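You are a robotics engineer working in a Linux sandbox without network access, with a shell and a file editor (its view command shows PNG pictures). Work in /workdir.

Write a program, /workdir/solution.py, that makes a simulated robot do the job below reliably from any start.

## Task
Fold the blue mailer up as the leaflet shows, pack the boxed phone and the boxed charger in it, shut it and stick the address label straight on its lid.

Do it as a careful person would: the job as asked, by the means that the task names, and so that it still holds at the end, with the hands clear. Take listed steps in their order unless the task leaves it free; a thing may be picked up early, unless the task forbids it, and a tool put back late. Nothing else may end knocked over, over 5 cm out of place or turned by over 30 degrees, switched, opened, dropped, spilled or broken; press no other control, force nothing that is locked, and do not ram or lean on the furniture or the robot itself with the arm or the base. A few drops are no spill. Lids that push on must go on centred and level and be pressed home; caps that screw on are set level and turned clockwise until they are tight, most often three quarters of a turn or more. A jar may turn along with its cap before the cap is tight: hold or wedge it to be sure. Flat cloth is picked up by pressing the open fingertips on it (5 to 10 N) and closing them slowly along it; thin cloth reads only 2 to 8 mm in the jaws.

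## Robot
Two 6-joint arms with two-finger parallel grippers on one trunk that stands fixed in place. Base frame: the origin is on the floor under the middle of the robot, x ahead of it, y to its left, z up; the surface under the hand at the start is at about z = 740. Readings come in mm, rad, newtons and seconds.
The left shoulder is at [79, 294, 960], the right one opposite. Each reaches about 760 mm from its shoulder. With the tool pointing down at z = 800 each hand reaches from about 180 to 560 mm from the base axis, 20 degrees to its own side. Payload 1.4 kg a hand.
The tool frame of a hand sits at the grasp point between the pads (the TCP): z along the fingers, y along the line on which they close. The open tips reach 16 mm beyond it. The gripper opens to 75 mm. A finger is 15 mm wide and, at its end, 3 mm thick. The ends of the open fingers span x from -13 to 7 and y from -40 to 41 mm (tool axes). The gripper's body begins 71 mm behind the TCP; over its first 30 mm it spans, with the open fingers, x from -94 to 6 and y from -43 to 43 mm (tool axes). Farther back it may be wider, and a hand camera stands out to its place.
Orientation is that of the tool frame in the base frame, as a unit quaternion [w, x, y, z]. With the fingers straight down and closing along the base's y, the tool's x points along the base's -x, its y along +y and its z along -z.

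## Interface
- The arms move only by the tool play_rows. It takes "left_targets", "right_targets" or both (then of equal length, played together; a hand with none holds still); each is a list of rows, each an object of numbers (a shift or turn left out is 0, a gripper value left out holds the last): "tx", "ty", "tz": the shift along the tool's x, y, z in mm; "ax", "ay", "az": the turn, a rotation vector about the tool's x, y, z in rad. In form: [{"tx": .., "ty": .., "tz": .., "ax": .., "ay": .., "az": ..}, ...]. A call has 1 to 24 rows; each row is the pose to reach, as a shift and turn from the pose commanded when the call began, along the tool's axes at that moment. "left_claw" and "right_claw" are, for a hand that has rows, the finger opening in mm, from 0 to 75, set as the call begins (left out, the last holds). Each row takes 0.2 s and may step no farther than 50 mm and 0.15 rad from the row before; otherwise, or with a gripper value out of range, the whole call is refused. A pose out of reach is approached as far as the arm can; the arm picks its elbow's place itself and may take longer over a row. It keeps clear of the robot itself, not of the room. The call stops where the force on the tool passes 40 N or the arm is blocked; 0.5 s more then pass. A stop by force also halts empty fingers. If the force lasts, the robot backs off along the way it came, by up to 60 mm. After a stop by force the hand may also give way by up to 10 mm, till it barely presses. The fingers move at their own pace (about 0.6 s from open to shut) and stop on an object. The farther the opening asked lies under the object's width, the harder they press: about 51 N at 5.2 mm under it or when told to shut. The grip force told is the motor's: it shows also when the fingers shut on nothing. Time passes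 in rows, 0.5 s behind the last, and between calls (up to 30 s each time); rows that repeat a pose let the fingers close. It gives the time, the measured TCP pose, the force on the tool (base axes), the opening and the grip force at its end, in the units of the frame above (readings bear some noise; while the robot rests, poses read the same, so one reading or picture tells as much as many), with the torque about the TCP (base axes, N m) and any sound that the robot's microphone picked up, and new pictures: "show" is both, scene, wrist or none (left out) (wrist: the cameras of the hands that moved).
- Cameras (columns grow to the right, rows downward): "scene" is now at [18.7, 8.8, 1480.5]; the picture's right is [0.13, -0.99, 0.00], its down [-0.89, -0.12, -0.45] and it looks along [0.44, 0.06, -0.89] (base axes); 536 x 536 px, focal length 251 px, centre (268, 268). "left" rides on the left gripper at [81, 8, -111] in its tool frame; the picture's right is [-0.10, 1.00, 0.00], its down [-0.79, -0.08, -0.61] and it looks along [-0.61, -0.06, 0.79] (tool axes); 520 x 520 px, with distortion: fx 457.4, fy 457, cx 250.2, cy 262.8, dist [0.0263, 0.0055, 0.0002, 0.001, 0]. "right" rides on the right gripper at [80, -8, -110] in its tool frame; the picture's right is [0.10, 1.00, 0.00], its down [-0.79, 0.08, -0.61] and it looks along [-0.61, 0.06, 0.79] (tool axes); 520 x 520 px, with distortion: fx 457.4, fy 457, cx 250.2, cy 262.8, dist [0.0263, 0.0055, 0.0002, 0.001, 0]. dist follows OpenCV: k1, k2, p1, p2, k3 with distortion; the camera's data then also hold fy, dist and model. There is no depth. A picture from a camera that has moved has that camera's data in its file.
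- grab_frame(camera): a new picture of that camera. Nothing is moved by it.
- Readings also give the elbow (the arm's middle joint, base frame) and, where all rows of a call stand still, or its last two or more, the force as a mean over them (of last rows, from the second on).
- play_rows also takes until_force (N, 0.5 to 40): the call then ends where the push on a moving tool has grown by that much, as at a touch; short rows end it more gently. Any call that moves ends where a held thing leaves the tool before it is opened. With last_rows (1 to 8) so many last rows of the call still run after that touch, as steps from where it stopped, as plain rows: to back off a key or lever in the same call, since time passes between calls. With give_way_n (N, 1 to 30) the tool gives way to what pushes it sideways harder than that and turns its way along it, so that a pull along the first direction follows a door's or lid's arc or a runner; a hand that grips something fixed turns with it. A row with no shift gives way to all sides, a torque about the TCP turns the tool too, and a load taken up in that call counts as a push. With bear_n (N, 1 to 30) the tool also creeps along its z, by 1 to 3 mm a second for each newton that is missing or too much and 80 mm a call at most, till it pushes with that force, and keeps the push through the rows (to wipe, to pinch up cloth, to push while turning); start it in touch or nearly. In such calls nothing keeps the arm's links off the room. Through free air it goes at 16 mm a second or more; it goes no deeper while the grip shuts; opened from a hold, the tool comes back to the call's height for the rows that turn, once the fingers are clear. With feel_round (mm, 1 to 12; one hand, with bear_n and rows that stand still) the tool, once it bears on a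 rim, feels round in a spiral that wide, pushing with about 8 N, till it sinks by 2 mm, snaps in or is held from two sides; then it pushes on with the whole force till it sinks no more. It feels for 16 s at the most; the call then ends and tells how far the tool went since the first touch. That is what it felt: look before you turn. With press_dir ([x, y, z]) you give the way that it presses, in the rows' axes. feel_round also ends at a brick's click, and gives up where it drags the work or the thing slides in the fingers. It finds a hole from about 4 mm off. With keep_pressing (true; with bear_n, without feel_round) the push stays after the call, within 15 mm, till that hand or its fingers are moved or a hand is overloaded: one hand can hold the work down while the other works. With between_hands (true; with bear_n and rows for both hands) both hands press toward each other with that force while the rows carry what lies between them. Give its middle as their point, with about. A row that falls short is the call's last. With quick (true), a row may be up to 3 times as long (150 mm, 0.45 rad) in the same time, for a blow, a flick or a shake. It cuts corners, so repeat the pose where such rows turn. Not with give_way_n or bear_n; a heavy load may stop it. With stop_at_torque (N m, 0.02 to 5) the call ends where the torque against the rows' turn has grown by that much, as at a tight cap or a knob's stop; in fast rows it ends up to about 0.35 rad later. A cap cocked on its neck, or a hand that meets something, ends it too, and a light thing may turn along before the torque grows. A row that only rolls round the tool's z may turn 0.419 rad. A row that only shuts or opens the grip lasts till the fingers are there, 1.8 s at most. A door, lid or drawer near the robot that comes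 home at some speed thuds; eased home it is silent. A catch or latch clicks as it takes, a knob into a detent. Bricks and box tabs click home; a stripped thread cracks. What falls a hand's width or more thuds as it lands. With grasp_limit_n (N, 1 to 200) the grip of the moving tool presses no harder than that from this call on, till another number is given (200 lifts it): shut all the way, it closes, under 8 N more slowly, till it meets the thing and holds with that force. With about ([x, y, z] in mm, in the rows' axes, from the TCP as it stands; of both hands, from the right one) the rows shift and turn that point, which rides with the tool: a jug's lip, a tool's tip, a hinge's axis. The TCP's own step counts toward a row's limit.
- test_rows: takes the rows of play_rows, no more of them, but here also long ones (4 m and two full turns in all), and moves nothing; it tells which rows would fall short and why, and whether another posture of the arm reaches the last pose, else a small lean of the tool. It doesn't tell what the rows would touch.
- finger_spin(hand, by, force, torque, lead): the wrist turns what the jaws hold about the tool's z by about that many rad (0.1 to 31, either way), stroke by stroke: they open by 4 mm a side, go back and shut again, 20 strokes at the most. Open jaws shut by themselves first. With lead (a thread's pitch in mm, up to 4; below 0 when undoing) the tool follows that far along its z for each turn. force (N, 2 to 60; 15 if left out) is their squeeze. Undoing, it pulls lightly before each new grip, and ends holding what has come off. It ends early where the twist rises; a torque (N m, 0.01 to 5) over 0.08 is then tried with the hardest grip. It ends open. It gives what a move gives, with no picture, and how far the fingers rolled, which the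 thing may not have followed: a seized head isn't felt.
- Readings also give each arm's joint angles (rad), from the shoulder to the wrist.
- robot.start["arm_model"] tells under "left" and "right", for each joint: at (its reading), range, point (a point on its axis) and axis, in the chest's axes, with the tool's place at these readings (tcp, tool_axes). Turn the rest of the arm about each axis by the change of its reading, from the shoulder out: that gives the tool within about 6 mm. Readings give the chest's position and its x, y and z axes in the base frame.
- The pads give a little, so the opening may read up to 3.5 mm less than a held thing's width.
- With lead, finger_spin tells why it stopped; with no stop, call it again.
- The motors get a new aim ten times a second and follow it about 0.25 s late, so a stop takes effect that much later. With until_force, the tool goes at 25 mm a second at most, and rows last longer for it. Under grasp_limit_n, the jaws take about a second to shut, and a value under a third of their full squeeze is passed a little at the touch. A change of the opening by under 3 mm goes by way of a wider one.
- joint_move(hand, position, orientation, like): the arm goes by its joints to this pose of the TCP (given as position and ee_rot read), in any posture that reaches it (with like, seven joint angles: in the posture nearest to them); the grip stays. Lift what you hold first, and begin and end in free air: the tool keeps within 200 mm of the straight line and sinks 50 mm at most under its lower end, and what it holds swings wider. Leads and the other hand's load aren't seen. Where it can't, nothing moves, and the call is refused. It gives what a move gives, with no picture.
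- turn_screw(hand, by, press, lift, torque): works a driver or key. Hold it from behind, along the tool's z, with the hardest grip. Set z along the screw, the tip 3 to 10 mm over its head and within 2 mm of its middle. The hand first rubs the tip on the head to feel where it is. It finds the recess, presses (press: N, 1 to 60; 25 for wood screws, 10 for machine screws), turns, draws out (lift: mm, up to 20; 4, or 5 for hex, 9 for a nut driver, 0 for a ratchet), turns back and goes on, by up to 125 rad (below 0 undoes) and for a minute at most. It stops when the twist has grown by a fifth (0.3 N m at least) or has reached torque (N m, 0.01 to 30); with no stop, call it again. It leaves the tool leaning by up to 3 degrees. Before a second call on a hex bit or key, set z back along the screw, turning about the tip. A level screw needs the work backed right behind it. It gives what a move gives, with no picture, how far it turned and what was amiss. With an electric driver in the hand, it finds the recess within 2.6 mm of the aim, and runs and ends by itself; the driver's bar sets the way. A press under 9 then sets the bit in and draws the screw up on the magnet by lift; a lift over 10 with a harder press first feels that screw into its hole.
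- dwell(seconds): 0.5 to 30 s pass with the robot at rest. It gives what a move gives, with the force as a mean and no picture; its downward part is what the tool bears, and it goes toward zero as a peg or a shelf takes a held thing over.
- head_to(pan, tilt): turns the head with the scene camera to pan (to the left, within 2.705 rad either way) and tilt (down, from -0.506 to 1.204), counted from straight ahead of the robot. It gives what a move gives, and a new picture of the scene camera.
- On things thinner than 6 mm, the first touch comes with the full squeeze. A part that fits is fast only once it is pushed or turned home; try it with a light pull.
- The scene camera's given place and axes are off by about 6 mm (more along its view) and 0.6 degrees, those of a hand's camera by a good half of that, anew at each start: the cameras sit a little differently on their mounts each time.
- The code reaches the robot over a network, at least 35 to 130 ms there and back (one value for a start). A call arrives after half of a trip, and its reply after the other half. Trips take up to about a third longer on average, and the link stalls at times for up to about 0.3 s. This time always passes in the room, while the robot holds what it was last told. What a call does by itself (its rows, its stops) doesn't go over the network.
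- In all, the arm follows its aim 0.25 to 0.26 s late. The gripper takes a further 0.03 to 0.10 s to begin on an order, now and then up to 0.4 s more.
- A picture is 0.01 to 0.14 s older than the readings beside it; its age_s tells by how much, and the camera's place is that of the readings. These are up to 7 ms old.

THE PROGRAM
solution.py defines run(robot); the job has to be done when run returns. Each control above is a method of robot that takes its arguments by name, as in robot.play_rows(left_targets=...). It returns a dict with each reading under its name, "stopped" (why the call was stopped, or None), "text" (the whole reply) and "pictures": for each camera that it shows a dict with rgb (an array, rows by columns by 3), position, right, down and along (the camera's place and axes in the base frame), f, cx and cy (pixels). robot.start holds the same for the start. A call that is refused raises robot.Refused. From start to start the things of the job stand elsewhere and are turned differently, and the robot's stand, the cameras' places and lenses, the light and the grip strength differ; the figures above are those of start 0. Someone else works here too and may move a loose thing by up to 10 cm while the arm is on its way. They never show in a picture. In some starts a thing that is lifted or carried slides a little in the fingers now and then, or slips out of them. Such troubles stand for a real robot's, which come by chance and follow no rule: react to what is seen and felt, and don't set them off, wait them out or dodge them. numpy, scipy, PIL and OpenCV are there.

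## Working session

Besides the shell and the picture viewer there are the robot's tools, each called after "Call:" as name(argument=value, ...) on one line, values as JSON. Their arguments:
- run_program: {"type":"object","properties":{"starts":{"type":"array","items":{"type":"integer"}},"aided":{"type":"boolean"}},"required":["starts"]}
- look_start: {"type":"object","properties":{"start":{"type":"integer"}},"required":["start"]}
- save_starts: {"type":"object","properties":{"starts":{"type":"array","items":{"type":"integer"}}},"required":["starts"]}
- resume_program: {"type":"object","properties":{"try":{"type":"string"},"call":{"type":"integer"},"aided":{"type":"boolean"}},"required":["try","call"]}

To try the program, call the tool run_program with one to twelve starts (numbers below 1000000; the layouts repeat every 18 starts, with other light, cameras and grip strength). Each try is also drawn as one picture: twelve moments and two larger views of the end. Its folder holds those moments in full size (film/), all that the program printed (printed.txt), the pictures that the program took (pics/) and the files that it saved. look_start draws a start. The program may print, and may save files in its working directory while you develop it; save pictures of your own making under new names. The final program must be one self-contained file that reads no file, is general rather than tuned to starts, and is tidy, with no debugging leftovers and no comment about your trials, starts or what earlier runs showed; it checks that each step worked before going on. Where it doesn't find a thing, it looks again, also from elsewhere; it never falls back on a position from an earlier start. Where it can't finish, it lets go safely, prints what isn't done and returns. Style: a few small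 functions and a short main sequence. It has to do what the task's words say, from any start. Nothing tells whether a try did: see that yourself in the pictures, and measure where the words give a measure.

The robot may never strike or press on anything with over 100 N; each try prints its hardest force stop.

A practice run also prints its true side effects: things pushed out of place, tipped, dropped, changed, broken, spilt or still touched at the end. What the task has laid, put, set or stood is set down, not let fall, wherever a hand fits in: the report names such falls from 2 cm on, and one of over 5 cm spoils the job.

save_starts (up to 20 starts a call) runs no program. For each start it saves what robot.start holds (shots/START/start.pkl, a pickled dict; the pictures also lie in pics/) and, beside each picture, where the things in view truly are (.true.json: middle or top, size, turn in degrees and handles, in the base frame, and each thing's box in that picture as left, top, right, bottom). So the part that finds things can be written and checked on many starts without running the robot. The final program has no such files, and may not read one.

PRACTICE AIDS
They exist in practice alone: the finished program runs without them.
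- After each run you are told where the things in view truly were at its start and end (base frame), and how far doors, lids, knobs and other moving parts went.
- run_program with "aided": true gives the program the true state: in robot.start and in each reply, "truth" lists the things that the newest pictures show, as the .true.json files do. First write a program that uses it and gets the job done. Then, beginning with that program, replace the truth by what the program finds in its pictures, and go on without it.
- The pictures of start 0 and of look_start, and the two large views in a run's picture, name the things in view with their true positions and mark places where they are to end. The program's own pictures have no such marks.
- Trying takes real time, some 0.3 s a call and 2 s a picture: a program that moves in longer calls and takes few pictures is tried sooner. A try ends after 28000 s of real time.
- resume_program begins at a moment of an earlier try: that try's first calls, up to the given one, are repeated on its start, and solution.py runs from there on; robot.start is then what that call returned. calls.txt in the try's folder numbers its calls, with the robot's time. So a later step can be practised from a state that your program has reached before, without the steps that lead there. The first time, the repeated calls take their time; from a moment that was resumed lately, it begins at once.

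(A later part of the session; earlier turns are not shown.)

```bash
cd /workdir; cat src/p4_fold.py
```

```text
# ---------------------------------------------------------------- holding and sliding

# Where one hand pins the mailer while the other works on its left: pose, jaws, wrench, and the height to come down from.
HOLDS = {'far wall': (at([0, -205, 3], tilt(90, 0, -30)), 70, [0, 0, -22, 0, 264, 0], 30),
         'base': (at([-10, -38, 4], tilt(90, -5, -30)), 0, [0, 3, -21], 85),
         'goods': (at([-8, -18, 42], tilt(90, -20, -30)), 0, [0, 0, -20], 50),
         'wall': (at([-4, -87.5, 66], tilt(0, 0, -35)), 0, [0, 0, -24], 30)}


def hold(cell, side, spot):
    """Pin the mailer with the hand of the other side, and return the hand of this side for the work."""
    if cell.held != (HAND[-side], spot):
        release(cell)
        T, jaws, push, height = HOLDS[spot]
        holder = Hand(cell, HAND[-side], side)
        approach(holder, shift(T, z=height), jaws)
        holder.press(T, push)
        cell.held = holder.name, spot
    return Hand(cell, HAND[side], side)


def release(cell):
    if cell.held:
        (hand, spot), cell.held = cell.held, None
        Hand(cell, hand).lift(HOLDS[spot][3])
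        stand_by(cell, hand)


def two_tips(R, gape, first, second):
    """The wrench when the fingertip on the tool's +y side and the other one exert these forces."""
    return np.r_[np.add(first, second), np.cross(R[:, 1] * gape / 2, np.subtract(first, second))]


def side_touch(cell, side, point, target):
    """How easily, and in what pose, a hand puts its shut fingertips to a point on its side of the mailer and goes along to target."""
    space, flip, best = Space(cell, HAND[side], 0), np.diag([1, side, 1, 1]), (-np.inf, None)
    space.other = space.other + 1000 * np.r_[Z, 0]
    options = [(abs(yaw) / 30 + abs(to_x) / 10 + abs(to_y - 10 - point[2] * .7) / 10, at(point, tilt(yaw, to_x, to_y)))
               for yaw, to_x, to_y in product((0, -45, 45, -90, 90), (0, -15, 15, 30), (0, 10, 25))]
    for cost, T in sorted(options, key=lambda option: option[0]):
        if 8 - cost > best[0]:
            near = flip @ shift(T, 0, 14, 14) @ flip
            ease = min(8, space.ease([cell.mailer.pose @ near]), space.ease([target @ near], fixed=True))
            best = max(best, (ease - cost, T), key=lambda option: option[0])
    return best


def clamp(cell, target):
    """The best pair of hand poses for taking the mailer by its side edges, by its flat ears, or by its finished sides."""
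    points = [[x, 226, 0] for x in (0, 30, -30)] + [[x, 140, 0] for x in (-80, 80) if max(cell.angles['front'], cell.angles['back']) < 5]
    options = []
    for point in [[x, 98, 22] for x in (0, 15, -15)] if len(cell.seated) == 2 else points:
        eases, poses = zip(*(side_touch(cell, side, point, target) for side in (1, -1)))
        options.append((min(eases) - abs(point[0]) / 25, poses))
    return zip((Hand(cell, HAND[side], side) for side in (1, -1)), max(options, key=lambda option: option[0])[1])


def slide_mailer(cell, target):
    """Take the mailer between the fingertips of both hands and slide it over the table to the pose target."""
    def together(path, **options):
        cell.move({hand.name: hand.path(*path(T, -1.5 * Z * (T[2, 3] < 25), hand.flip @ way @ hand.flip)) for hand, T in touches}, **options)

    def carried_by(T, down, D):
        along = apply(D, T[:3, 3]) - T[:3, 3]
        rub = down + .6 * down[2] * -along / (np.linalg.norm(along) + 3)
        return [(blend(np.eye(4), D, t) @ T, rub - 3 * blend(np.eye(4), D, t)[:3, 1]) for t in (.05, .25, .5, .75, 1)]

    touches, way = list(clamp(cell, target)), inv(cell.mailer.pose) @ target
    for hand, T in touches:
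        approach(hand, shift(T, 0, 14, 20), 0)
    together(lambda T, down, D: [shift(T, 0, 14, 6)], settle=1)
    together(lambda T, down, D: [(shift(T, 0, 13, -1), down), (shift(T, z=-1), down - Y), (T, down - 3 * Y)], step=4)
    together(carried_by, step=12, hold=1)
    for _ in range(2):
        cell.move({name: [(arm.goal, arm.wrench + np.r_[(arm.goal - arm.pose)[:2, 3] / 5, 0, NIL])] for name, arm in cell.arms.items()}, hold=1)
    cell.mailer.pose = target
    together(lambda T, down, D: [(T, down), shift(T, 0, 14, 2), shift(T, 0, 18, 25)], step=8)


# ---------------------------------------------------------------- front and back wall

def round_crease(crease, way, angle, along, off=0.):
    """The point so far along a panel that stands at this angle, and so far off its outer face."""
    c, s = np.cos(np.radians(angle)), np.sin(np.radians(angle))
    return crease + along * (c * way + s * Z) + off * (s * way - c * Z)


def bear_down(hand, way):
    """Press an overfolded wall on, so that it springs back no farther than upright."""
    for ahead, down, rows in ((3.5, 8, 0), (6, 14, 0), (7.5, 19, 0), (8, 23, 3)):
        hand.go((at(hand.tip(), hand.goal[:3, :3]), [way * ahead, 0, -down]), step=7, hold=rows)


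def pry_front(cell):
    """One fingertip pins the base behind the crease while the other levers the front wall up by its edge."""
    def lever(point, lean, gape, pin=0, lift=0):
        R = tilt(-90, lean)
        return at(point, R, gape / 2), two_tips(R, 63, -(pin + lift) * Z, lift * turn(Y, lean) @ Z)

    def pivot():
        return np.r_[hand.tip(hand.arm.width / 2)[:2], 3]

    hand = Hand(cell, 'left')
    edge = np.array([-51.6 - 63 * np.cos(np.radians(cell.angles['front'])), 45, 3])
    T, push = lever(edge + 70.5 * X, -3.5, 75, 21, -4)
    approach(hand, shift(T, z=25), 75)
    hand.press(T, push)
    hand.go(lever(edge + 64 * X, -3.5, 64, 21, -4), jaws=43, grip=15, hold=9)
    hand.go(lever(pivot(), 1, hand.arm.width, 18, 1), lever(pivot(), 14, hand.arm.width, 14, 8), step=4)
    point, gape = pivot(), hand.arm.width
    lean = 36 if gape > 49 else 14
    hand.go(lever(point, lean, gape, 11, 6.4), jaws=43, grip=24, step=6)
    hand.go(lever(point + Z, lean, hand.arm.width + 6), jaws=hand.arm.width + 6)
    hand.go(lever(point + 8 * Z, lean, 70), lever(point + 70 * Z, 20, 70), jaws=70, step=12)


# By the back wall's angle: the fingertip along it, to the left and off it; the hand's tilt; the push across, along and to the right.
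BACK_SWEEP = ((12, 178, 54, 20, 0, -20, 45, .1, 0, .2), (28, 178, 46, 20, 0, -18, 58, .8, 0, .7),
              (45, 178, 44, 15, 0, -8, 58, 1, 0, .5), (65, 178, 46, 10, 0, 0, 52, 1, 0, .2),
              (88, 170, 45, 7, 10, 5, 42, 1, .5, 0), (105, 145, 30, 6, 55, 14, 28, 1, 1, 0),
              (120, 90, 20, 5, 70, 18, 20, 1, 1.5, 0), (135, 58, 20, 5, 70, 12, 15, 1, 1.5, 0))


def behind_lid(angle, effort=1.):
    along, y, off, yaw, to_x, to_y, across, inward, right = lookup(angle, BACK_SWEEP)
    return (at(round_crease([51.6, y, 1.5], X, angle, along, off), tilt(yaw, to_x, to_y)),
            effort * (round_crease(NIL, X, angle, -inward, -400 / along * across) - right * Y))


def raise_back(cell):
    """Press on the started front wall, which rocks the lid off the table; reach under it and swing it up."""
    def rocker(x, lean, jaw, front, rear):
        R = turn(Y, lean) @ tilt(90, 0, -15)
        return at([x, 0, 3], R, jaw), two_tips(R, 74, -front * Z, -rear * Z)

    release(cell)
    holder, hand = Hand(cell, 'right'), Hand(cell, 'left')
    T, push = rocker(-99, -14, 37.5, 7, 0)
    approach(holder, shift(T, z=25), 75)
    holder.go(shift(T, z=25), settle=1)
    holder.go(T, (T, push), step=5)
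    hand.travel(at(round_crease([51.6, 105, 1.5], X, 12, 180, 28), tilt(0, -25, 30)), 0)
    hand.go(hand.goal, settle=1)
    hand.go(behind_lid(12, 0), step=12)
    holder.go(rocker(-99, -4, 37.5, 7, 2), rocker(-25, 6, -37.5, 0, 22), step=3)
    hand.go(*map(behind_lid, (28, 45, 65, 88)), step=12, hold=1)
    hand.go(behind_lid(65, .4), behind_lid(45, 0), behind_lid(35, 0), step=15)
    cell.angles['back'] = 39
    holder.lift()
    T, jaws, push, height = HOLDS['far wall']
    holder.travel(shift(T, z=height), jaws)
    holder.press(T, push)
    cell.held = 'right', 'far wall'


def fold_front(cell):
    """Take the started front wall between the closing fingers, turn it in over the base and press it down."""
    def corner(point, lean, jaw=0):
        R = turn(Y, lean) @ tilt(-90, 0, 30)
        return at(point - 6 * R[:, 0], R, jaw)

    def fork(angle):
        lean = -3 * (90 - angle) / (90 - start)
        slant = np.radians(angle - lean)
        point = round_crease(crease, -X, angle, 63, 1.5) - depth * turn(Y, lean) @ Z
        return corner(point, lean, -min(gape - 8, (depth * np.cos(slant) + 3) / np.sin(slant)) / 2), [0, 0, -5, 0, 200, 0]

    hand, crease, start = hold(cell, 1, 'far wall'), np.array([-51.6, 10, 1.5]), np.clip(cell.angles['front'], 15, 80)
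    edge = round_crease(crease, -X, start, 63, 1.5)
    inner = round_crease(crease, -X, start, max(10, 63 - 22 / np.sin(np.radians(start))), -1.5)
    gape = inner[0] - edge[0] + 8
    depth = edge[2] - inner[2] - 2 + .05 * gape
    hand.travel(shift(corner(inner, -3, gape / 2), z=30), gape)
    hand.press(corner(inner, -3, gape / 2), -5 * Z)
    hand.go((fork(start)[0], -6 * Z), jaws=0, grip=25, hold=5)
    for angles in ((35, 45), (60, 75, 90)):
        hand.go(*[fork(max(angle, start)) for angle in angles], step=5.5)
    hand.go(*[(corner(round_crease(crease, -X, 90 + lean, 63 - depth), lean), [0, 0, -6, 0, 200, 0]) for lean in (10, 20, 36)],
            jaws=0, grip=50, step=8)
    hand.go((at(hand.tip(), corner(NIL, 28)[:3, :3], -12), [3.2, 0, -5]), jaws=25, step=6, hold=2)
    hand.go((at(hand.tip(-12), corner(NIL, 5)[:3, :3], -12), [3.5, 0, -4]), step=8)
    hand.go((corner(round_crease(crease + 15 * Y, -X, 130, 52, 1.5), 5, -14), [3, 0, -2.5]), step=6)
    bear_down(hand, 1)
    hand.go(*[shift(hand.pose, x, 0, z) for x, z in ((0, 0), (-14, 14), (-38, 24), (-62, 28), (-58, 70))], step=12)


def fold_back(cell):
    """Swing the lid over the base and press the back wall down."""
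    hand, start = hold(cell, 1, 'far wall'), min(cell.angles['back'], 85)
    hand.travel(shift(behind_lid(start - 6)[0], y=62), 0)
    hand.go(behind_lid(start - 6, 0), step=15)
    hand.go(*[behind_lid(angle) for angle in (45, 65, 88, 105, 115) if angle > start], step=12)
    hand.go(behind_lid(120, .7), (behind_lid(135)[0], [-1.5, 0, -2.5]), step=7)
    bear_down(hand, -1)
    hand.go(hand.pose)
    hand.go(*[behind_lid(angle, 0) for angle in (135, 120, 105, 88)], shift(behind_lid(88)[0], 25), step=20)


# ---------------------------------------------------------------- ears and side walls

# By an ear's angle: that of its wall, which gives way, and the hand's tilt at the back and at the front.
EAR_SWEEP = ((-34, 78, 20, 15, 42, 60, -22, 37), (-12, 78, 20, 15, 44, 60, -22, 38), (15, 80, 20, 10, 45, 60, -24, 40),
             (45, 80, 20, 0, 47, 60, -25, 40), (70, 78, 20, -10, 48, 60, -25, 40), (95, 74, 20, -15, 50, 60, -24, 40),
             (120, 68, 20, -20, 50, 60, -20, 40), (140, 63, 20, -25, 50, 60, -15, 40), (155, 60, 20, -25, 50, 60, -13, 40))


def fold_ear(cell, wall, side):
    """Sweep an ear round with the shut fingertips, nearly onto its wall."""
    right_wall(cell, wall, side)
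    hand, end, ear, path = hold(cell, side, 'base'), ENDS[wall], (wall + ' ear', 1), []
    for angle, leaning, *tilts in EAR_SWEEP:
        panel = folded({wall: leaning, ear: angle})[ear]
        T = at(apply(panel, [end * 69, 123, -6]), tilt(*tilts[:3] if end > 0 else tilts[3:]))
        path.append((shift(T, z=max(0, 20 - apply(T, 16 * Z)[2])), 1.4 * (angle > 0) * panel[:3, 2]))
    hand.travel(shift(path[0][0], 0, 35, 15), 0)
    hand.go(path[0], step=12, settle=1)
    hand.go(*path[1:6], step=8)
    hand.go(*path[6:], step=6)
    hand.go(*[shift(hand.goal, -end * x, y, z) for x, y, z in (NIL, (25, -3, 8), (40, 20, 45))], step=20)
    cell.angles.update({wall: 60, (wall + ' ear', side): 85})
    right_wall(cell, wall, side)


def right_wall(cell, wall, side, least=73):
    """Bring a wall that was pushed out upright again, the back one by the lid's wing."""
    if cell.angles[wall] < least:
        hand, end = hold(cell, side, 'base'), ENDS[wall]
        T = at([54, 122, 122], tilt(0, -14, 20)) if end > 0 else at([-64, 60, 48], tilt(30, -10, 25))
        hand.travel(shift(T, end * (20 + T[2, 3] / 45 * (90 - cell.angles[wall])), 2), 0)
        hand.go((T, -1.5 * end * X), step=12)
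        hand.go(shift(T, 18 * end, 2), shift(T, 18 * end, 40, 15), step=20)
        cell.angles[wall] = 83


def squeeze(hand, T, back, grip):
    """Shut the jaws on a flap and its wall, and let the flap spring back toward x by back."""
    hand.go(T, jaws=0, grip=grip, step=4, hold=9)
    hand.go(shift(T, back), jaws=44, hold=2)


def chain_end(angle, under, x, to_x, to_y, inward, up):
    """A fingertip against the far edge of a side wall's three panels, when these stand at this angle."""
    return (at(round_crease([x, 93.2, 1.5], Y, angle, 129.5) + [0, 3.5, -under], tilt(0, to_x, to_y)),
            round_crease(NIL, Y, angle, -inward, -up))


def start_side(hand):
    """Lift the side's far edge off the table by the friction of one pad, until its creases have given."""
    def edge(angle, inward=0, up=0):
        return at(round_crease([-27, 93.2, 0], Y, angle, 130), tilt(0, 0, 11), 15), round_crease(NIL, Y, angle, -inward, -up)

    T = edge(0)[0]
    for push in (8, 9, 7, 10):
        hand.travel(shift(T, 0, 12, 25), 30)
        hand.go(shift(T, 0, 12, 6), step=12, settle=1)
        hand.go((shift(T, 0, 12, -1), -4 * Z), (T, [0, -3, -4]), (T, [0, -push, -4]), (T, [0, -push, -1]), step=4)
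        hand.go(edge(3, push, .8), edge(10, push - 1, 1.2), edge(20, 6, 1.2), step=5)
        if (hand.pose - hand.goal)[1, 3] > -13:
            hand.go(edge(32, 5, 1.2), edge(44, 5, 1.2), step=8)
            hand.go(edge(32, 2, .5), edge(22, 1, .3), edge(12), shift(edge(12)[0], y=16), step=12)
            return
        hand.go(edge(20), step=15)
    raise Trouble('the side does not come off the table')


def raise_side(hand):
    """Reach under the far edge of a started side and swing it upright."""
    path = []
    for angle in np.linspace(7, 92, 10):
        under, to_x, inward, up = lookup(angle, ((7, 13, -8, 4, .8), (45, 13, -25, 2.5, 1.2), (65, 15, -25, 1, 1.2), (92, 26, -25, 0, 1.2)))
        path.append(chain_end(angle, under, -16, to_x, 10, inward, up))
    hand.travel(shift(path[0][0], 0, 14, 20), 0)
    hand.go(shift(path[0][0], y=10), step=12, settle=1)
    hand.go((path[0][0], path[0][1] * [1, 1, 0]), step=3)
    hand.go(*path[:5], step=10)
    hand.go(*path[5:], step=12)


# Rolling the inner wall over: where the inner fingertip goes, the hand's lean, and the push to the left and up.
ROLL = ((70, 100, 15, -1.5, -.7), (58, 88, 15, -1.5, -1.5), (51, 70, 15, -1, -2.3), (50, 50, 10, 0, -2.3), (52, 32, 5, .5, -2))
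ROLL_AGAIN = ((172, 70, 15, 0, 0), (136, 68, 15, -1, -.5), (104, 80, 15, -1.5, -1), (69, 76, 15, -1.5, -1.5), *ROLL[2:])


def fold_side(cell, side):
    """Swing the outer wall upright, and roll the inner wall over it and down with the inner finger."""
    def rolling(rows):
        return [(at([-16, y, z], tilt(0, -25, to_y), -30), [0, *push]) for y, z, to_y, *push in rows]

    for wall in ENDS:
        right_wall(cell, wall, side, 73 if cell.seated else 90)
    hand = hold(cell, side, 'base')
    if cell.angles['top', side] + cell.angles['inner', side] > 50:
        path = rolling(ROLL_AGAIN)
        hand.travel(path[0][0], 60)
    else:
        if cell.angles['outer', side] + cell.angles['inner', side] / 2 < 14:
            start_side(hand)
        raise_side(hand)
        path = rolling(ROLL)
        hand.go(path[0], jaws=60, step=8, hold=2)
    hand.go(*path[1:-2], step=8)
    hand.go(*path[-2:], step=8)
    hand.go(at([-18, 84, 30], tilt(0, -23)), jaws=24, step=4, hold=1)
    seat_wall(hand, side)


def seat_wall(hand, side):
    """Pinch the doubled wall and drag its inner half down until the tab clicks into the base."""
    cell, T = hand.cell, at([-24, 90, 30], tilt(0, -17))
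    cell.heard = ''
    hand.go(T, step=4)
    hand.go(T, jaws=7.5, hold=3)
    for grip in (18, 15, 21):
        if 'click' in cell.heard:
            break
        hand.go(T, jaws=14, hold=2)
        hand.go(T, jaws=0, grip=grip, hold=6)
        drag = -min(1.2 * hand.arm.grip + 2, 25) * Z
        hand.go((T, drag), (shift(T, z=-6), drag), step=3, hold=2)
        hand.go(hand.pose)
    hand.go(hand.pose, jaws=22, hold=1)
    hand.go(shift(T, -12, 0, 48), step=25)
    if 'click' in cell.heard:
        cell.seated.add(side)
        cell.angles.update({(name, side): angle for name, angle in SEATED.items()})
        hand.go(at([-14, 90, 80], tilt(0, -20)), jaws=0, step=15)
        hand.press(at([-14, 90, 68], tilt(0, -20)), -22 * Z)
        hand.lift()


# ---------------------------------------------------------------- the lid

def fold_wing(cell, side):
    """Sweep the wing round with the rear finger, then squeeze it flat against the lid."""
    def sweep(angle):
        x, along, push = lookup(angle, ((-30, 62, 38, 0), (0, 54, 38, 1.2), (20, 45, 38, 2.2), (60, 45, 37, 2.2),
                                        (100, 49, 36, 2.2), (140, 50, 34, 1.8)))
        swung = turn(Z, angle)
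        return at([x, 82.5, 108] + swung @ [5, along, 0], R, -31), -push * swung[:, 0]

    hand, R = hold(cell, side, 'goods'), tilt(-90, 0, 50)
    hand.travel(shift(sweep(-28)[0], 0, 60, 25), 62)
    hand.go(sweep(-28)[0], step=15, settle=1)
    for angles in ((0, 15, 30), (45, 60), (80, 100), (120, 140)):
        hand.go(*map(sweep, angles), step=7)
    squeeze(hand, at([51, 58, 108], R), -14, 30)
    hand.go(hand.goal @ frame(p=-75 * Z), step=15)


def fold_tuck(cell):
    """Pinch the flap at the top of the upright lid and roll it forward."""
    def pinch(tuck, back, lid, push):
        T = folded({'back': back, 'lid': lid, 'tuck': tuck})['tuck'] @ at([249, -35, 1.5], R)
        return T, [push, 0, 0, 0, -150 * (push > 0), 0]

    hold(cell, -1, 'wall')
    hand, fingers = Hand(cell, 'right'), np.array([-1, 1, 0]) / np.sqrt(2)
    R, start = np.c_[np.cross(Z, fingers), Z, fingers], np.clip(cell.angles['tuck'], 0, 45)
    T = pinch(start, 87, 0, 0)[0]
    hand.travel(shift(T, 0, -60, 35), 50)
    hand.go(T, step=15, settle=1)
    hand.go(T, jaws=0, grip=45, hold=4)
    hand.go(pinch(max(start, 20), 85, -2, .7), pinch(50, 83, -6, 1.5), step=8)
    hand.go(pinch(75, 83, -9, 2), pinch(98, 83, -12, 2), step=8)
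    hand.go(pinch(75, 86, -3, 0), pinch(55, 90, 0, 0), step=10)
    hand.go(hand.goal, jaws=40, hold=2)
    hand.go(hand.goal @ frame(p=-50 * Z), step=15)


def shut_lid(cell):
    """Swing the lid down from behind, curl its flap in with the front finger, and steer the flap into the box."""
    def panels(lid, tuck=0):
        return folded({'back': 91, 'lid': lid - 1, 'tuck': tuck})

    def on_lid(lid, lean, gape, to_y=-27):
        return at(apply(panels(lid)['lid'], [198, 38, -1.5]), tilt(90, -lean, to_y), -gape / 2)

    def on_both(lid, tuck, along):
        span = apply(panels(lid)['lid'], [198, 38, -1.5]) - apply(panels(lid, tuck)['tuck'], [215 + along, 38, -.5])
        return on_lid(lid, np.degrees(np.arctan2(span[2], span[0])), np.linalg.norm(span)), np.linalg.norm(span)

    def shove(lid, force):
        return force * panels(lid)['lid'][:3, 2]

    hold(cell, -1, 'wall')
    hand, start = Hand(cell, 'right'), np.clip(cell.angles['lid'] + cell.angles['back'] - 90, 0, 50)
    hand.travel(on_lid(start - 24, 10, 0, -30), 0)
    hand.go(hand.goal, settle=1)
    hand.go(*[(on_lid(lid, lean, 0), shove(lid, force)) for lid, lean, force in ((0, 8, 1), (15, 5, 2.5), (30, 0, 2.8), (40, -8, 2.5))
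              if lid >= min(start, 40)], step=10)
    push = hand.follow(on_lid(40, -10, 28), shove(40, 1.5), tries=1, jaws=28)
    push = hand.follow(on_lid(40, -10, 54), push, jaws=54)
    for tuck, along in ((58, 42), (70, 41), (82, 40), (94, 39), (106, 38), (116, 36)):
        T, gape = on_both(42, tuck, along)
        push = hand.follow(T, push + .8 * panels(42, tuck)['tuck'][:3, 2], jaws=gape)
    for lid in (50, 58, 66):
        push = hand.follow(on_both(lid, 116, 36)[0], push)
    hand.go((on_lid(68, 30, 48), shove(68, 2.5) + 2 * X), jaws=48, step=8)
    hand.go((on_lid(70, 5, 60), shove(70, 3)), jaws=60, step=8)
    hand.go((on_lid(80, 0, 60), shove(80, 4)), (on_lid(90, -3, 60, -35), shove(90, 6)), step=6)
    hand.go((hand.goal, shove(90, 12)), step=4, hold=2)
    hand.lift(40)
```

```bash
cd /workdir; cat src/p5_pack.py src/p6_main.py
```

```text
# ---------------------------------------------------------------- the goods

def footprint(good):
    """Balls that fill a boxed good, in its own frame."""
    length, width, height = good.size
    return np.array([[x, y, height / 2, 16] for x in np.linspace(13 - length / 2, length / 2 - 13, 5) for y in (13 - width / 2, width / 2 - 13)])


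def grasps(good):
    return [at([0, 0, 4 + abs(lean) / 10], turn(Z, yaw) @ tilt(0, lean)) for lean in (0, 10, -10, 20, -20) for yaw in (0, 180)]


def packed_pose(box, good, T):
    """Where the good is to lie in the box when it is held by grasp T: the charger goes on top of the phone."""
    return box @ frame(turn(Z, -90 * np.sign(T[0, 0])), [-3, 0, 3 + GOODS['phone'][2] * (good.name == 'charger')])


def best_grasp(cell, good, pose):
    """The ease and the tool frame of the best grasp of a good that lies at pose."""
    def ease(T):
        return min(space.ease([shift(pose @ T, z=z) for z in (20, 90)]), 10,
                   space.ease([shift(packed_pose(cell.place, good, T) @ T, z=z) for z in (20, 70)], fixed=True))

    space = Space(cell, 'right', 75, without=good)
    space.other = space.other + 1000 * np.r_[Y, 0]
    return max(((ease(T) - k / 4, T) for k, T in enumerate(grasps(good))), key=lambda option: option[0])


def free_spot(cell, good):
    """The nearest pose at which a good is out of the way of the work and easy to pick up; None if it lies so already."""
    def clear(blocks, pose):
        return clearance(blocks, np.c_[apply(pose, balls[:, :3]), balls[:, 3]]).min()

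    balls, about = footprint(good), stack(cell.blocks(without=good)[3:])
    work = stack([block(blend(cell.mailer.pose, cell.place, t) @ T, *bounds, 45)
                  for t in (0, .5, 1) for T, bounds in zip(folded(cell.angles).values(), BOUNDS)])
    here = min(clear(about, good.pose), 0) - 2
    steps = sorted(((x, y) for x in range(-300, 301, 30) for y in range(-300, 61, 30)), key=lambda step: np.hypot(*step))
    for x, y in steps:
        pose, spare = shift(good.pose, x, y), 10 * bool(x or y)
        if (clear(work, pose) > spare and pose[0, 3] > cell.front + 50 + spare and clear(about, pose) > 2 * spare - 5
                and all(clear(about, blend(good.pose, pose, t)) > here for t in np.arange(.1, 1, .1))
                and best_grasp(cell, good, pose)[0] > spare / 2):
            return pose if spare else None
    return None


def slide_good(cell, good, target):
    """Drag a good over the table to the pose target, with a fingertip on its top."""
    space, options = Space(cell, 'right', 0, without=good), []
    for lean, yaw in product((0, -15, 15, -30), range(0, 360, 45)):
        T = at([0, 0, good.size[2] + abs(lean) / 10], turn(Z, yaw) @ tilt(0, lean))
        options.append((min(space.ease([shift(pose @ T, z=z) for pose in (good.pose, target) for z in (25, 60)]), 12) - abs(lean) / 10, T))
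    hand, T, way = Hand(cell, 'right', thing=good), max(options, key=lambda option: option[0])[1], inv(good.pose) @ target
    hand.travel(shift(T, z=30), 28)
    hand.press(T, -7 * Z)
    push = 3 * way[:3, 3] / np.linalg.norm(way[:3, 3]) - 7 * Z
    hand.go((blend(T, way @ T, .1), push), (way @ T, push), step=10)
    hand.lift()
    good.pose = target


def make_room(cell):
    """Slide the goods to where they are out of the way, the outermost first."""
    for good in sorted(cell.goods, key=lambda good: good.pose[1, 3]):
        spot = None if inside(cell, good) else free_spot(cell, good)
        if spot is not None:
            slide_good(cell, good, spot)
            for hand in SIDE:
                stand_by(cell, hand)


def inside(cell, good):
    x, y, _ = apply(inv(cell.mailer.pose), good.pose[:3, 3])
    return abs(x) < 40 and abs(y) < 60 and cell.angles['front'] > 60


def pack(cell, good):
    """Pick a good up by its sides and set it down in the box."""
    release(cell)
    make_room(cell)
    hand = Hand(cell, 'right', thing=good)
    for _ in range(3):
        T = best_grasp(cell, good, good.pose)[1]
        hand.travel(aim_camera('right', 10 * Z, T[:3, :3], 240), 75)
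        if find_closely(cell, good, 'right') < 15:
            break
    hand.travel(shift(T, z=30), 75)
    hand.go(T, step=10, settle=1)
    hand.go(T, jaws=0, grip=28, hold=5)
    if abs(hand.arm.width - good.size[1]) > 5:
        raise Trouble(f'the {good.name} is not in the fingers')
    weight, balls = good.size[0] / 60 * Z, footprint(good)
    hand.go((shift(T, z=25), weight), step=12)
    hand.arm.load = np.c_[apply(inv(T), balls[:, :3]), balls[:, 3]]
    good.pose = packed_pose(cell.mailer.pose, good, T)
    hand.travel(shift(T, z=815 - good.pose[2, 3]), force=weight, without=good)
    hand.go((shift(T, z=10), weight), step=15, settle=1)
    hand.go((shift(T, z=-1), -2 * Z), step=3)
    hand.arm.load = balls[:0]
    hand.go(T, jaws=good.size[1] + 9, hold=3)
    hand.go(shift(T, z=820 - good.pose[2, 3]), step=25)


# ---------------------------------------------------------------- the label

LABEL_SPOT, FREE = -21, 64      # how far left of the lid's middle the label goes; how much of it hangs from the fingers


def at_label(x, z, gape, yaw, lean):
    """The tool frame, in the label's frame, with the lower fingertip x beyond the label's near edge and z above it."""
    return at([x - LABEL[0] / 2, 0, z], tilt(yaw, -lean), np.sign(yaw) * gape / 2)


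def over_lid(x, z, yaw, lean, gape=0):
    """The tool frame, in the mailer's frame, with the far fingertip x beyond the lid's middle and z above the lid."""
    return at([x, LABEL_SPOT, LID_TOP + z], tilt(yaw, -lean), -np.sign(yaw) * gape / 2)


def label_plan(cell):
    """The hand's yaw and lean for the label, and the nearest pose of the box at which the hand can lay it so."""
    space, options = Space(cell, 'left', 26, without=cell.label), []
    space.other = space.other - 1000 * np.r_[Y, 0]
    for yaw, lean in ((yaw, lean) for lean in (45, 38, 30) for yaw in (-90, 90)):
        pick = space.ease([cell.label.pose @ at_label(x, z, 26, yaw, lean) for x, z in ((-25, 40), (-12, -12), (45, 75))])
        for y, turned in ((y, turned) for y in range(0, 181, 30) for turned in (0, -10, -20, -30)):
            pose = shift(cell.mailer.pose, y=y) @ frame(turn(Z, turned))
            lay = min(100 * margin('left', pose @ over_lid(*spot, yaw, angle)) - 4
                      for *spot, angle in ((-4, 80, lean), (-24, 5, lean), (-24, 5, -6), (0, 0, 0)))
            room = (np.linalg.norm((pose - cell.feeder)[:2, 3]) - 250) / 3
            cost = (45 - lean) / 4 + y / 60 + abs(turned) / 8 + 2 * bool(y or turned)
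            options.append((min(pick, lay, room, 10) - cost, yaw, lean, pose))
    return max(options, key=lambda option: option[0])[1:]


def take_label(cell, yaw, lean):
    """Pinch the label by its overhang and peel it off the feeder."""
    def edge(x, z, gape=0):
        return at_label(x, z, gape, yaw, lean)

    hand = Hand(cell, 'left', thing=cell.label)
    for _ in range(3):
        hand.travel(aim_camera('left', -10 * X, tilt(yaw, -lean / 2), 210), 75)
        if find_closely(cell, cell.label, 'left') < 15:
            break
    hand.travel(edge(-25, 40, 26), 26)
    hand.go(edge(-12, -4, 26), step=15, settle=1)
    hand.go(edge(-5, -12, 26), edge(7, -12, 26), step=5, settle=1)
    hand.go(edge(7, -7, 26), edge(10.5, 3, 26), step=4, settle=1)
    for gape in (14, 6, 0):
        hand.go(edge(10.5, 3, gape), jaws=gape, hold=3 * (gape == 0))
    hand.go(edge(14, 15), edge(24, 35), edge(34, 55), edge(45, 75), edge(40, 100), step=6)


def lay_label(cell, yaw, lean):
    """Touch the label's far end to the lid, lay the rest down behind it, and draw the fingers off it."""
    hand, slope = Hand(cell, 'left'), np.radians(92 - lean)
    x, z, end = LABEL[0] / 2 - FREE * np.cos(slope), FREE * np.sin(slope), LABEL[0] / 2 - FREE
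    hand.arm.load = np.array([[side, 0, 16 + along, 14] for side in (-18, 18) for along in (10, 32, 54)], float)
    approach(hand, over_lid(x, z + 35, yaw, lean), None)
    hand.arm.load = hand.arm.load[:0]
    hand.go(over_lid(x, z + 8, yaw, lean), step=10, settle=1)
    hand.go(over_lid(x, z, yaw, lean), over_lid(end + 12.2, z - 10, yaw, lean), step=3)
    hand.go(over_lid(end + 7, 25, yaw, lean), over_lid(end + 4.5, 14, yaw, lean), step=3)
    hand.go(over_lid(end + 5, 14, yaw, 20), over_lid(end + 7, 14, yaw, -4), step=8)
    hand.go(over_lid(end + 7, 14, yaw, -6, 8), jaws=8)
    for gape in (18, 30, 42):
        hand.go((over_lid(end + 9, 0, yaw, -6, gape), [0, 0, -8, 0, 4 * gape, 0]), jaws=gape)
    hand.lift(25)


def stick_label(cell):
    release(cell)
    yaw, lean, pose = label_plan(cell)
    if gap(pose, cell.mailer.pose) @ [1, 100] > 5:
        slide_mailer(cell, pose)
        look(cell)
    park(cell, 'right')
    take_label(cell, yaw, lean)
    lay_label(cell, yaw, lean)
    smooth_label(cell, yaw)
    cell.labelled = True


def smooth_label(cell, yaw):
    """Press on the label's middle and open the jaws along it, track by track."""
    hand = Hand(cell, 'left')
    for y in (7, -7, 22, -22):
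        T = shift(over_lid(0, 0, yaw, 0), y=y)
        hand.go(shift(T, z=20), jaws=0, hold=2)
        hand.press(T, -11 * Z)
        hand.go((T, -11 * Z), jaws=72, hold=3)
        hand.lift(25)


# ---------------------------------------------------------------- the job

def fold_away(cell, bearing):
    """Turn both arms, folded up, to a bearing: at -1.2 they are out of the head camera's sight."""
    for hand, arm in cell.arms.items():
        for first in [arm.q[0] / 2] * bool(arm.q[1] > -.2) + [bearing]:
            cell.swing(hand, fk(hand, [first, *FOLDED]))


def survey(cell):
    """Find the blank, the room round it, the goods and the label, and choose the place to work at."""
    fold_away(cell, -1.2)
    view = View(cell, 'scene')
    fold_away(cell, 0)
    pose = match_mailer(view, {}, on_table(400, 60), 300, range(-60, 61, 4))[0]
    cell.mailer.pose, score = match_mailer(view, {}, pose, 20, range(-4, 5))
    if score < .5:
        raise Trouble('the mailer is not to be found')
    find_room(cell, view)
    find_loose(cell, view)
    cell.place = working_place(cell)
    return view


def find_loose(cell, view):
    for good in cell.goods:
        good.pose, score = find_thing(view, good, on_table(cell.front + 220, cell.corner[1] - 330), 280, 90)
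    cell.label.pose, score = find_thing(view, cell.label, shift(on_table(cell.front + 170, cell.corner[1] + 370), z=FEEDER_TOP), 160, 50)
    cell.feeder = cell.label.pose


def working_place(cell):
    """Where the blank lies square to the robot, within reach of both hands, and clear of the feeder, the leaflet and the room's wall."""
    wall = cell.corner[0] - cell.corner[1] - 535
    x = max(cell.front + 95, min(cell.leaflet - (282 if cell.angles['back'] < 25 else 230), np.clip(wall + 75, 366, 377)))
    feeder = apply(cell.feeder, [[-21, -60, 0], [103, -60, 0]])[:, 1].min()
    return on_table(x, min(np.clip(max(x - wall, min(cell.mailer.pose[1, 3], 40)), 25, 65), feeder - (150 if 1 in cell.seated else 290)))


def learn_arms(cell, scene):
    """Show both hands' cameras the flat blank from many sides, to learn how far the arms' readings are off."""
    views = [scene]
    for hand in SIDE:
        for T in calibration_poses(cell, hand):
            travel(cell, hand, T, 75)
            views.append(View(cell, hand))
        park(cell, hand)
    calibrate(cell, views)
    scene.camera = scene.placed(cell.scene_error)
    find_room(cell, scene)
    find_loose(cell, scene)


def line_up(cell):
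    """Slide the mailer to the working place unless it lies near enough."""
    cell.place = working_place(cell)
    for _ in range(3):
        if (np.abs([*(cell.mailer.pose - cell.place)[:2, 3], heading(cell.mailer.pose)]) < [15, 22, 6.5]).all():
            return
        release(cell)
        make_room(cell)
        slide_mailer(cell, cell.place)
        look(cell)


def let_go(cell):
    """Open the fingers and take both hands off the work."""
    for hand, arm in cell.arms.items():
        arm.load = arm.load[:0]
        if cell.held and hand == cell.held[0]:
            Hand(cell, hand).go((Hand(cell, hand).pose, -15 * Z))
        elif arm.sure and arm.goal[2, 3] < TABLE + 215:
            cell.move({hand: [(shift(arm.pose, z=3), np.zeros(6))]}, jaws=min(arm.width + 8, 75), hold=1)
    for hand in SIDE:
        if not cell.held or hand != cell.held[0]:
            stand_by(cell, hand)
    release(cell)


def step(cell, what, action, expected, done, tries=4):
    """Repeat an action until it is seen to have worked; expected holds the angles that it should leave."""
    for _ in range(tries):
        if done():
            return
        try:
            line_up(cell)
            action()
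            cell.angles.update(expected)
        except Trouble:
            let_go(cell)
        look(cell, expected)
    if not done():
        raise Trouble(what)


def job(cell):
    """The steps of the job: what each is, its action, the angles that it should leave, and how to tell that it is done."""
    def stands(name, least):
        return lambda: cell.angles[name] >= least

    yield 'start the front wall', lambda: pry_front(cell), {'front': 20}, stands('front', 16)
    yield 'raise the back wall', lambda: raise_back(cell), {'back': 39, 'front': 10}, stands('back', 25)
    yield 'fold the back wall', lambda: fold_back(cell), {'back': 80}, stands('back', 74)
    yield 'lift the front wall', lambda: pry_front(cell), {'front': 22, 'back': 78}, stands('front', 18)
    yield 'fold the front wall', lambda: fold_front(cell), {'front': 78, 'back': 70}, stands('front', 70)
    for wall, s in (('front', 1), ('front', -1), ('back', -1), ('back', 1)):
        ear = wall + ' ear', s
        yield f'fold the {HAND[s]} {wall} ear', lambda: fold_ear(cell, wall, s), {wall: 80, ear: 85}, stands(ear, 72)
    for s in (1, -1):
        yield f'fold the {HAND[s]} wall', lambda: fold_side(cell, s), {('outer', s): 89.6, 'front': 88, 'back': 88}, lambda: s in cell.seated
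    for good in cell.goods:
        yield f'pack the {good.name}', lambda: pack(cell, good), {}, lambda: inside(cell, good)
    for s in (1, -1):
        yield f'fold the {HAND[s]} wing', lambda: fold_wing(cell, s), {('wing', s): 90, 'back': 89}, stands(('wing', s), 82)
    yield 'fold the tuck flap', lambda: fold_tuck(cell), {'tuck': 48, 'back': 85}, stands('tuck', 38)
    yield 'shut the lid', lambda: shut_lid(cell), {'lid': 91, 'tuck': 88, 'back': 90}, stands('lid', 84)
    yield 'stick the label on', lambda: stick_label(cell), {}, lambda: cell.labelled


def prepare(cell):
    learn_arms(cell, survey(cell))
    look(cell)


def run(robot):
    cell = Cell(robot)
    try:
        prepare(cell)
        for task in job(cell):
            step(cell, *task)
    except (Trouble, robot.Refused) as trouble:
        print('Not done:', trouble)
        let_go(cell)
```

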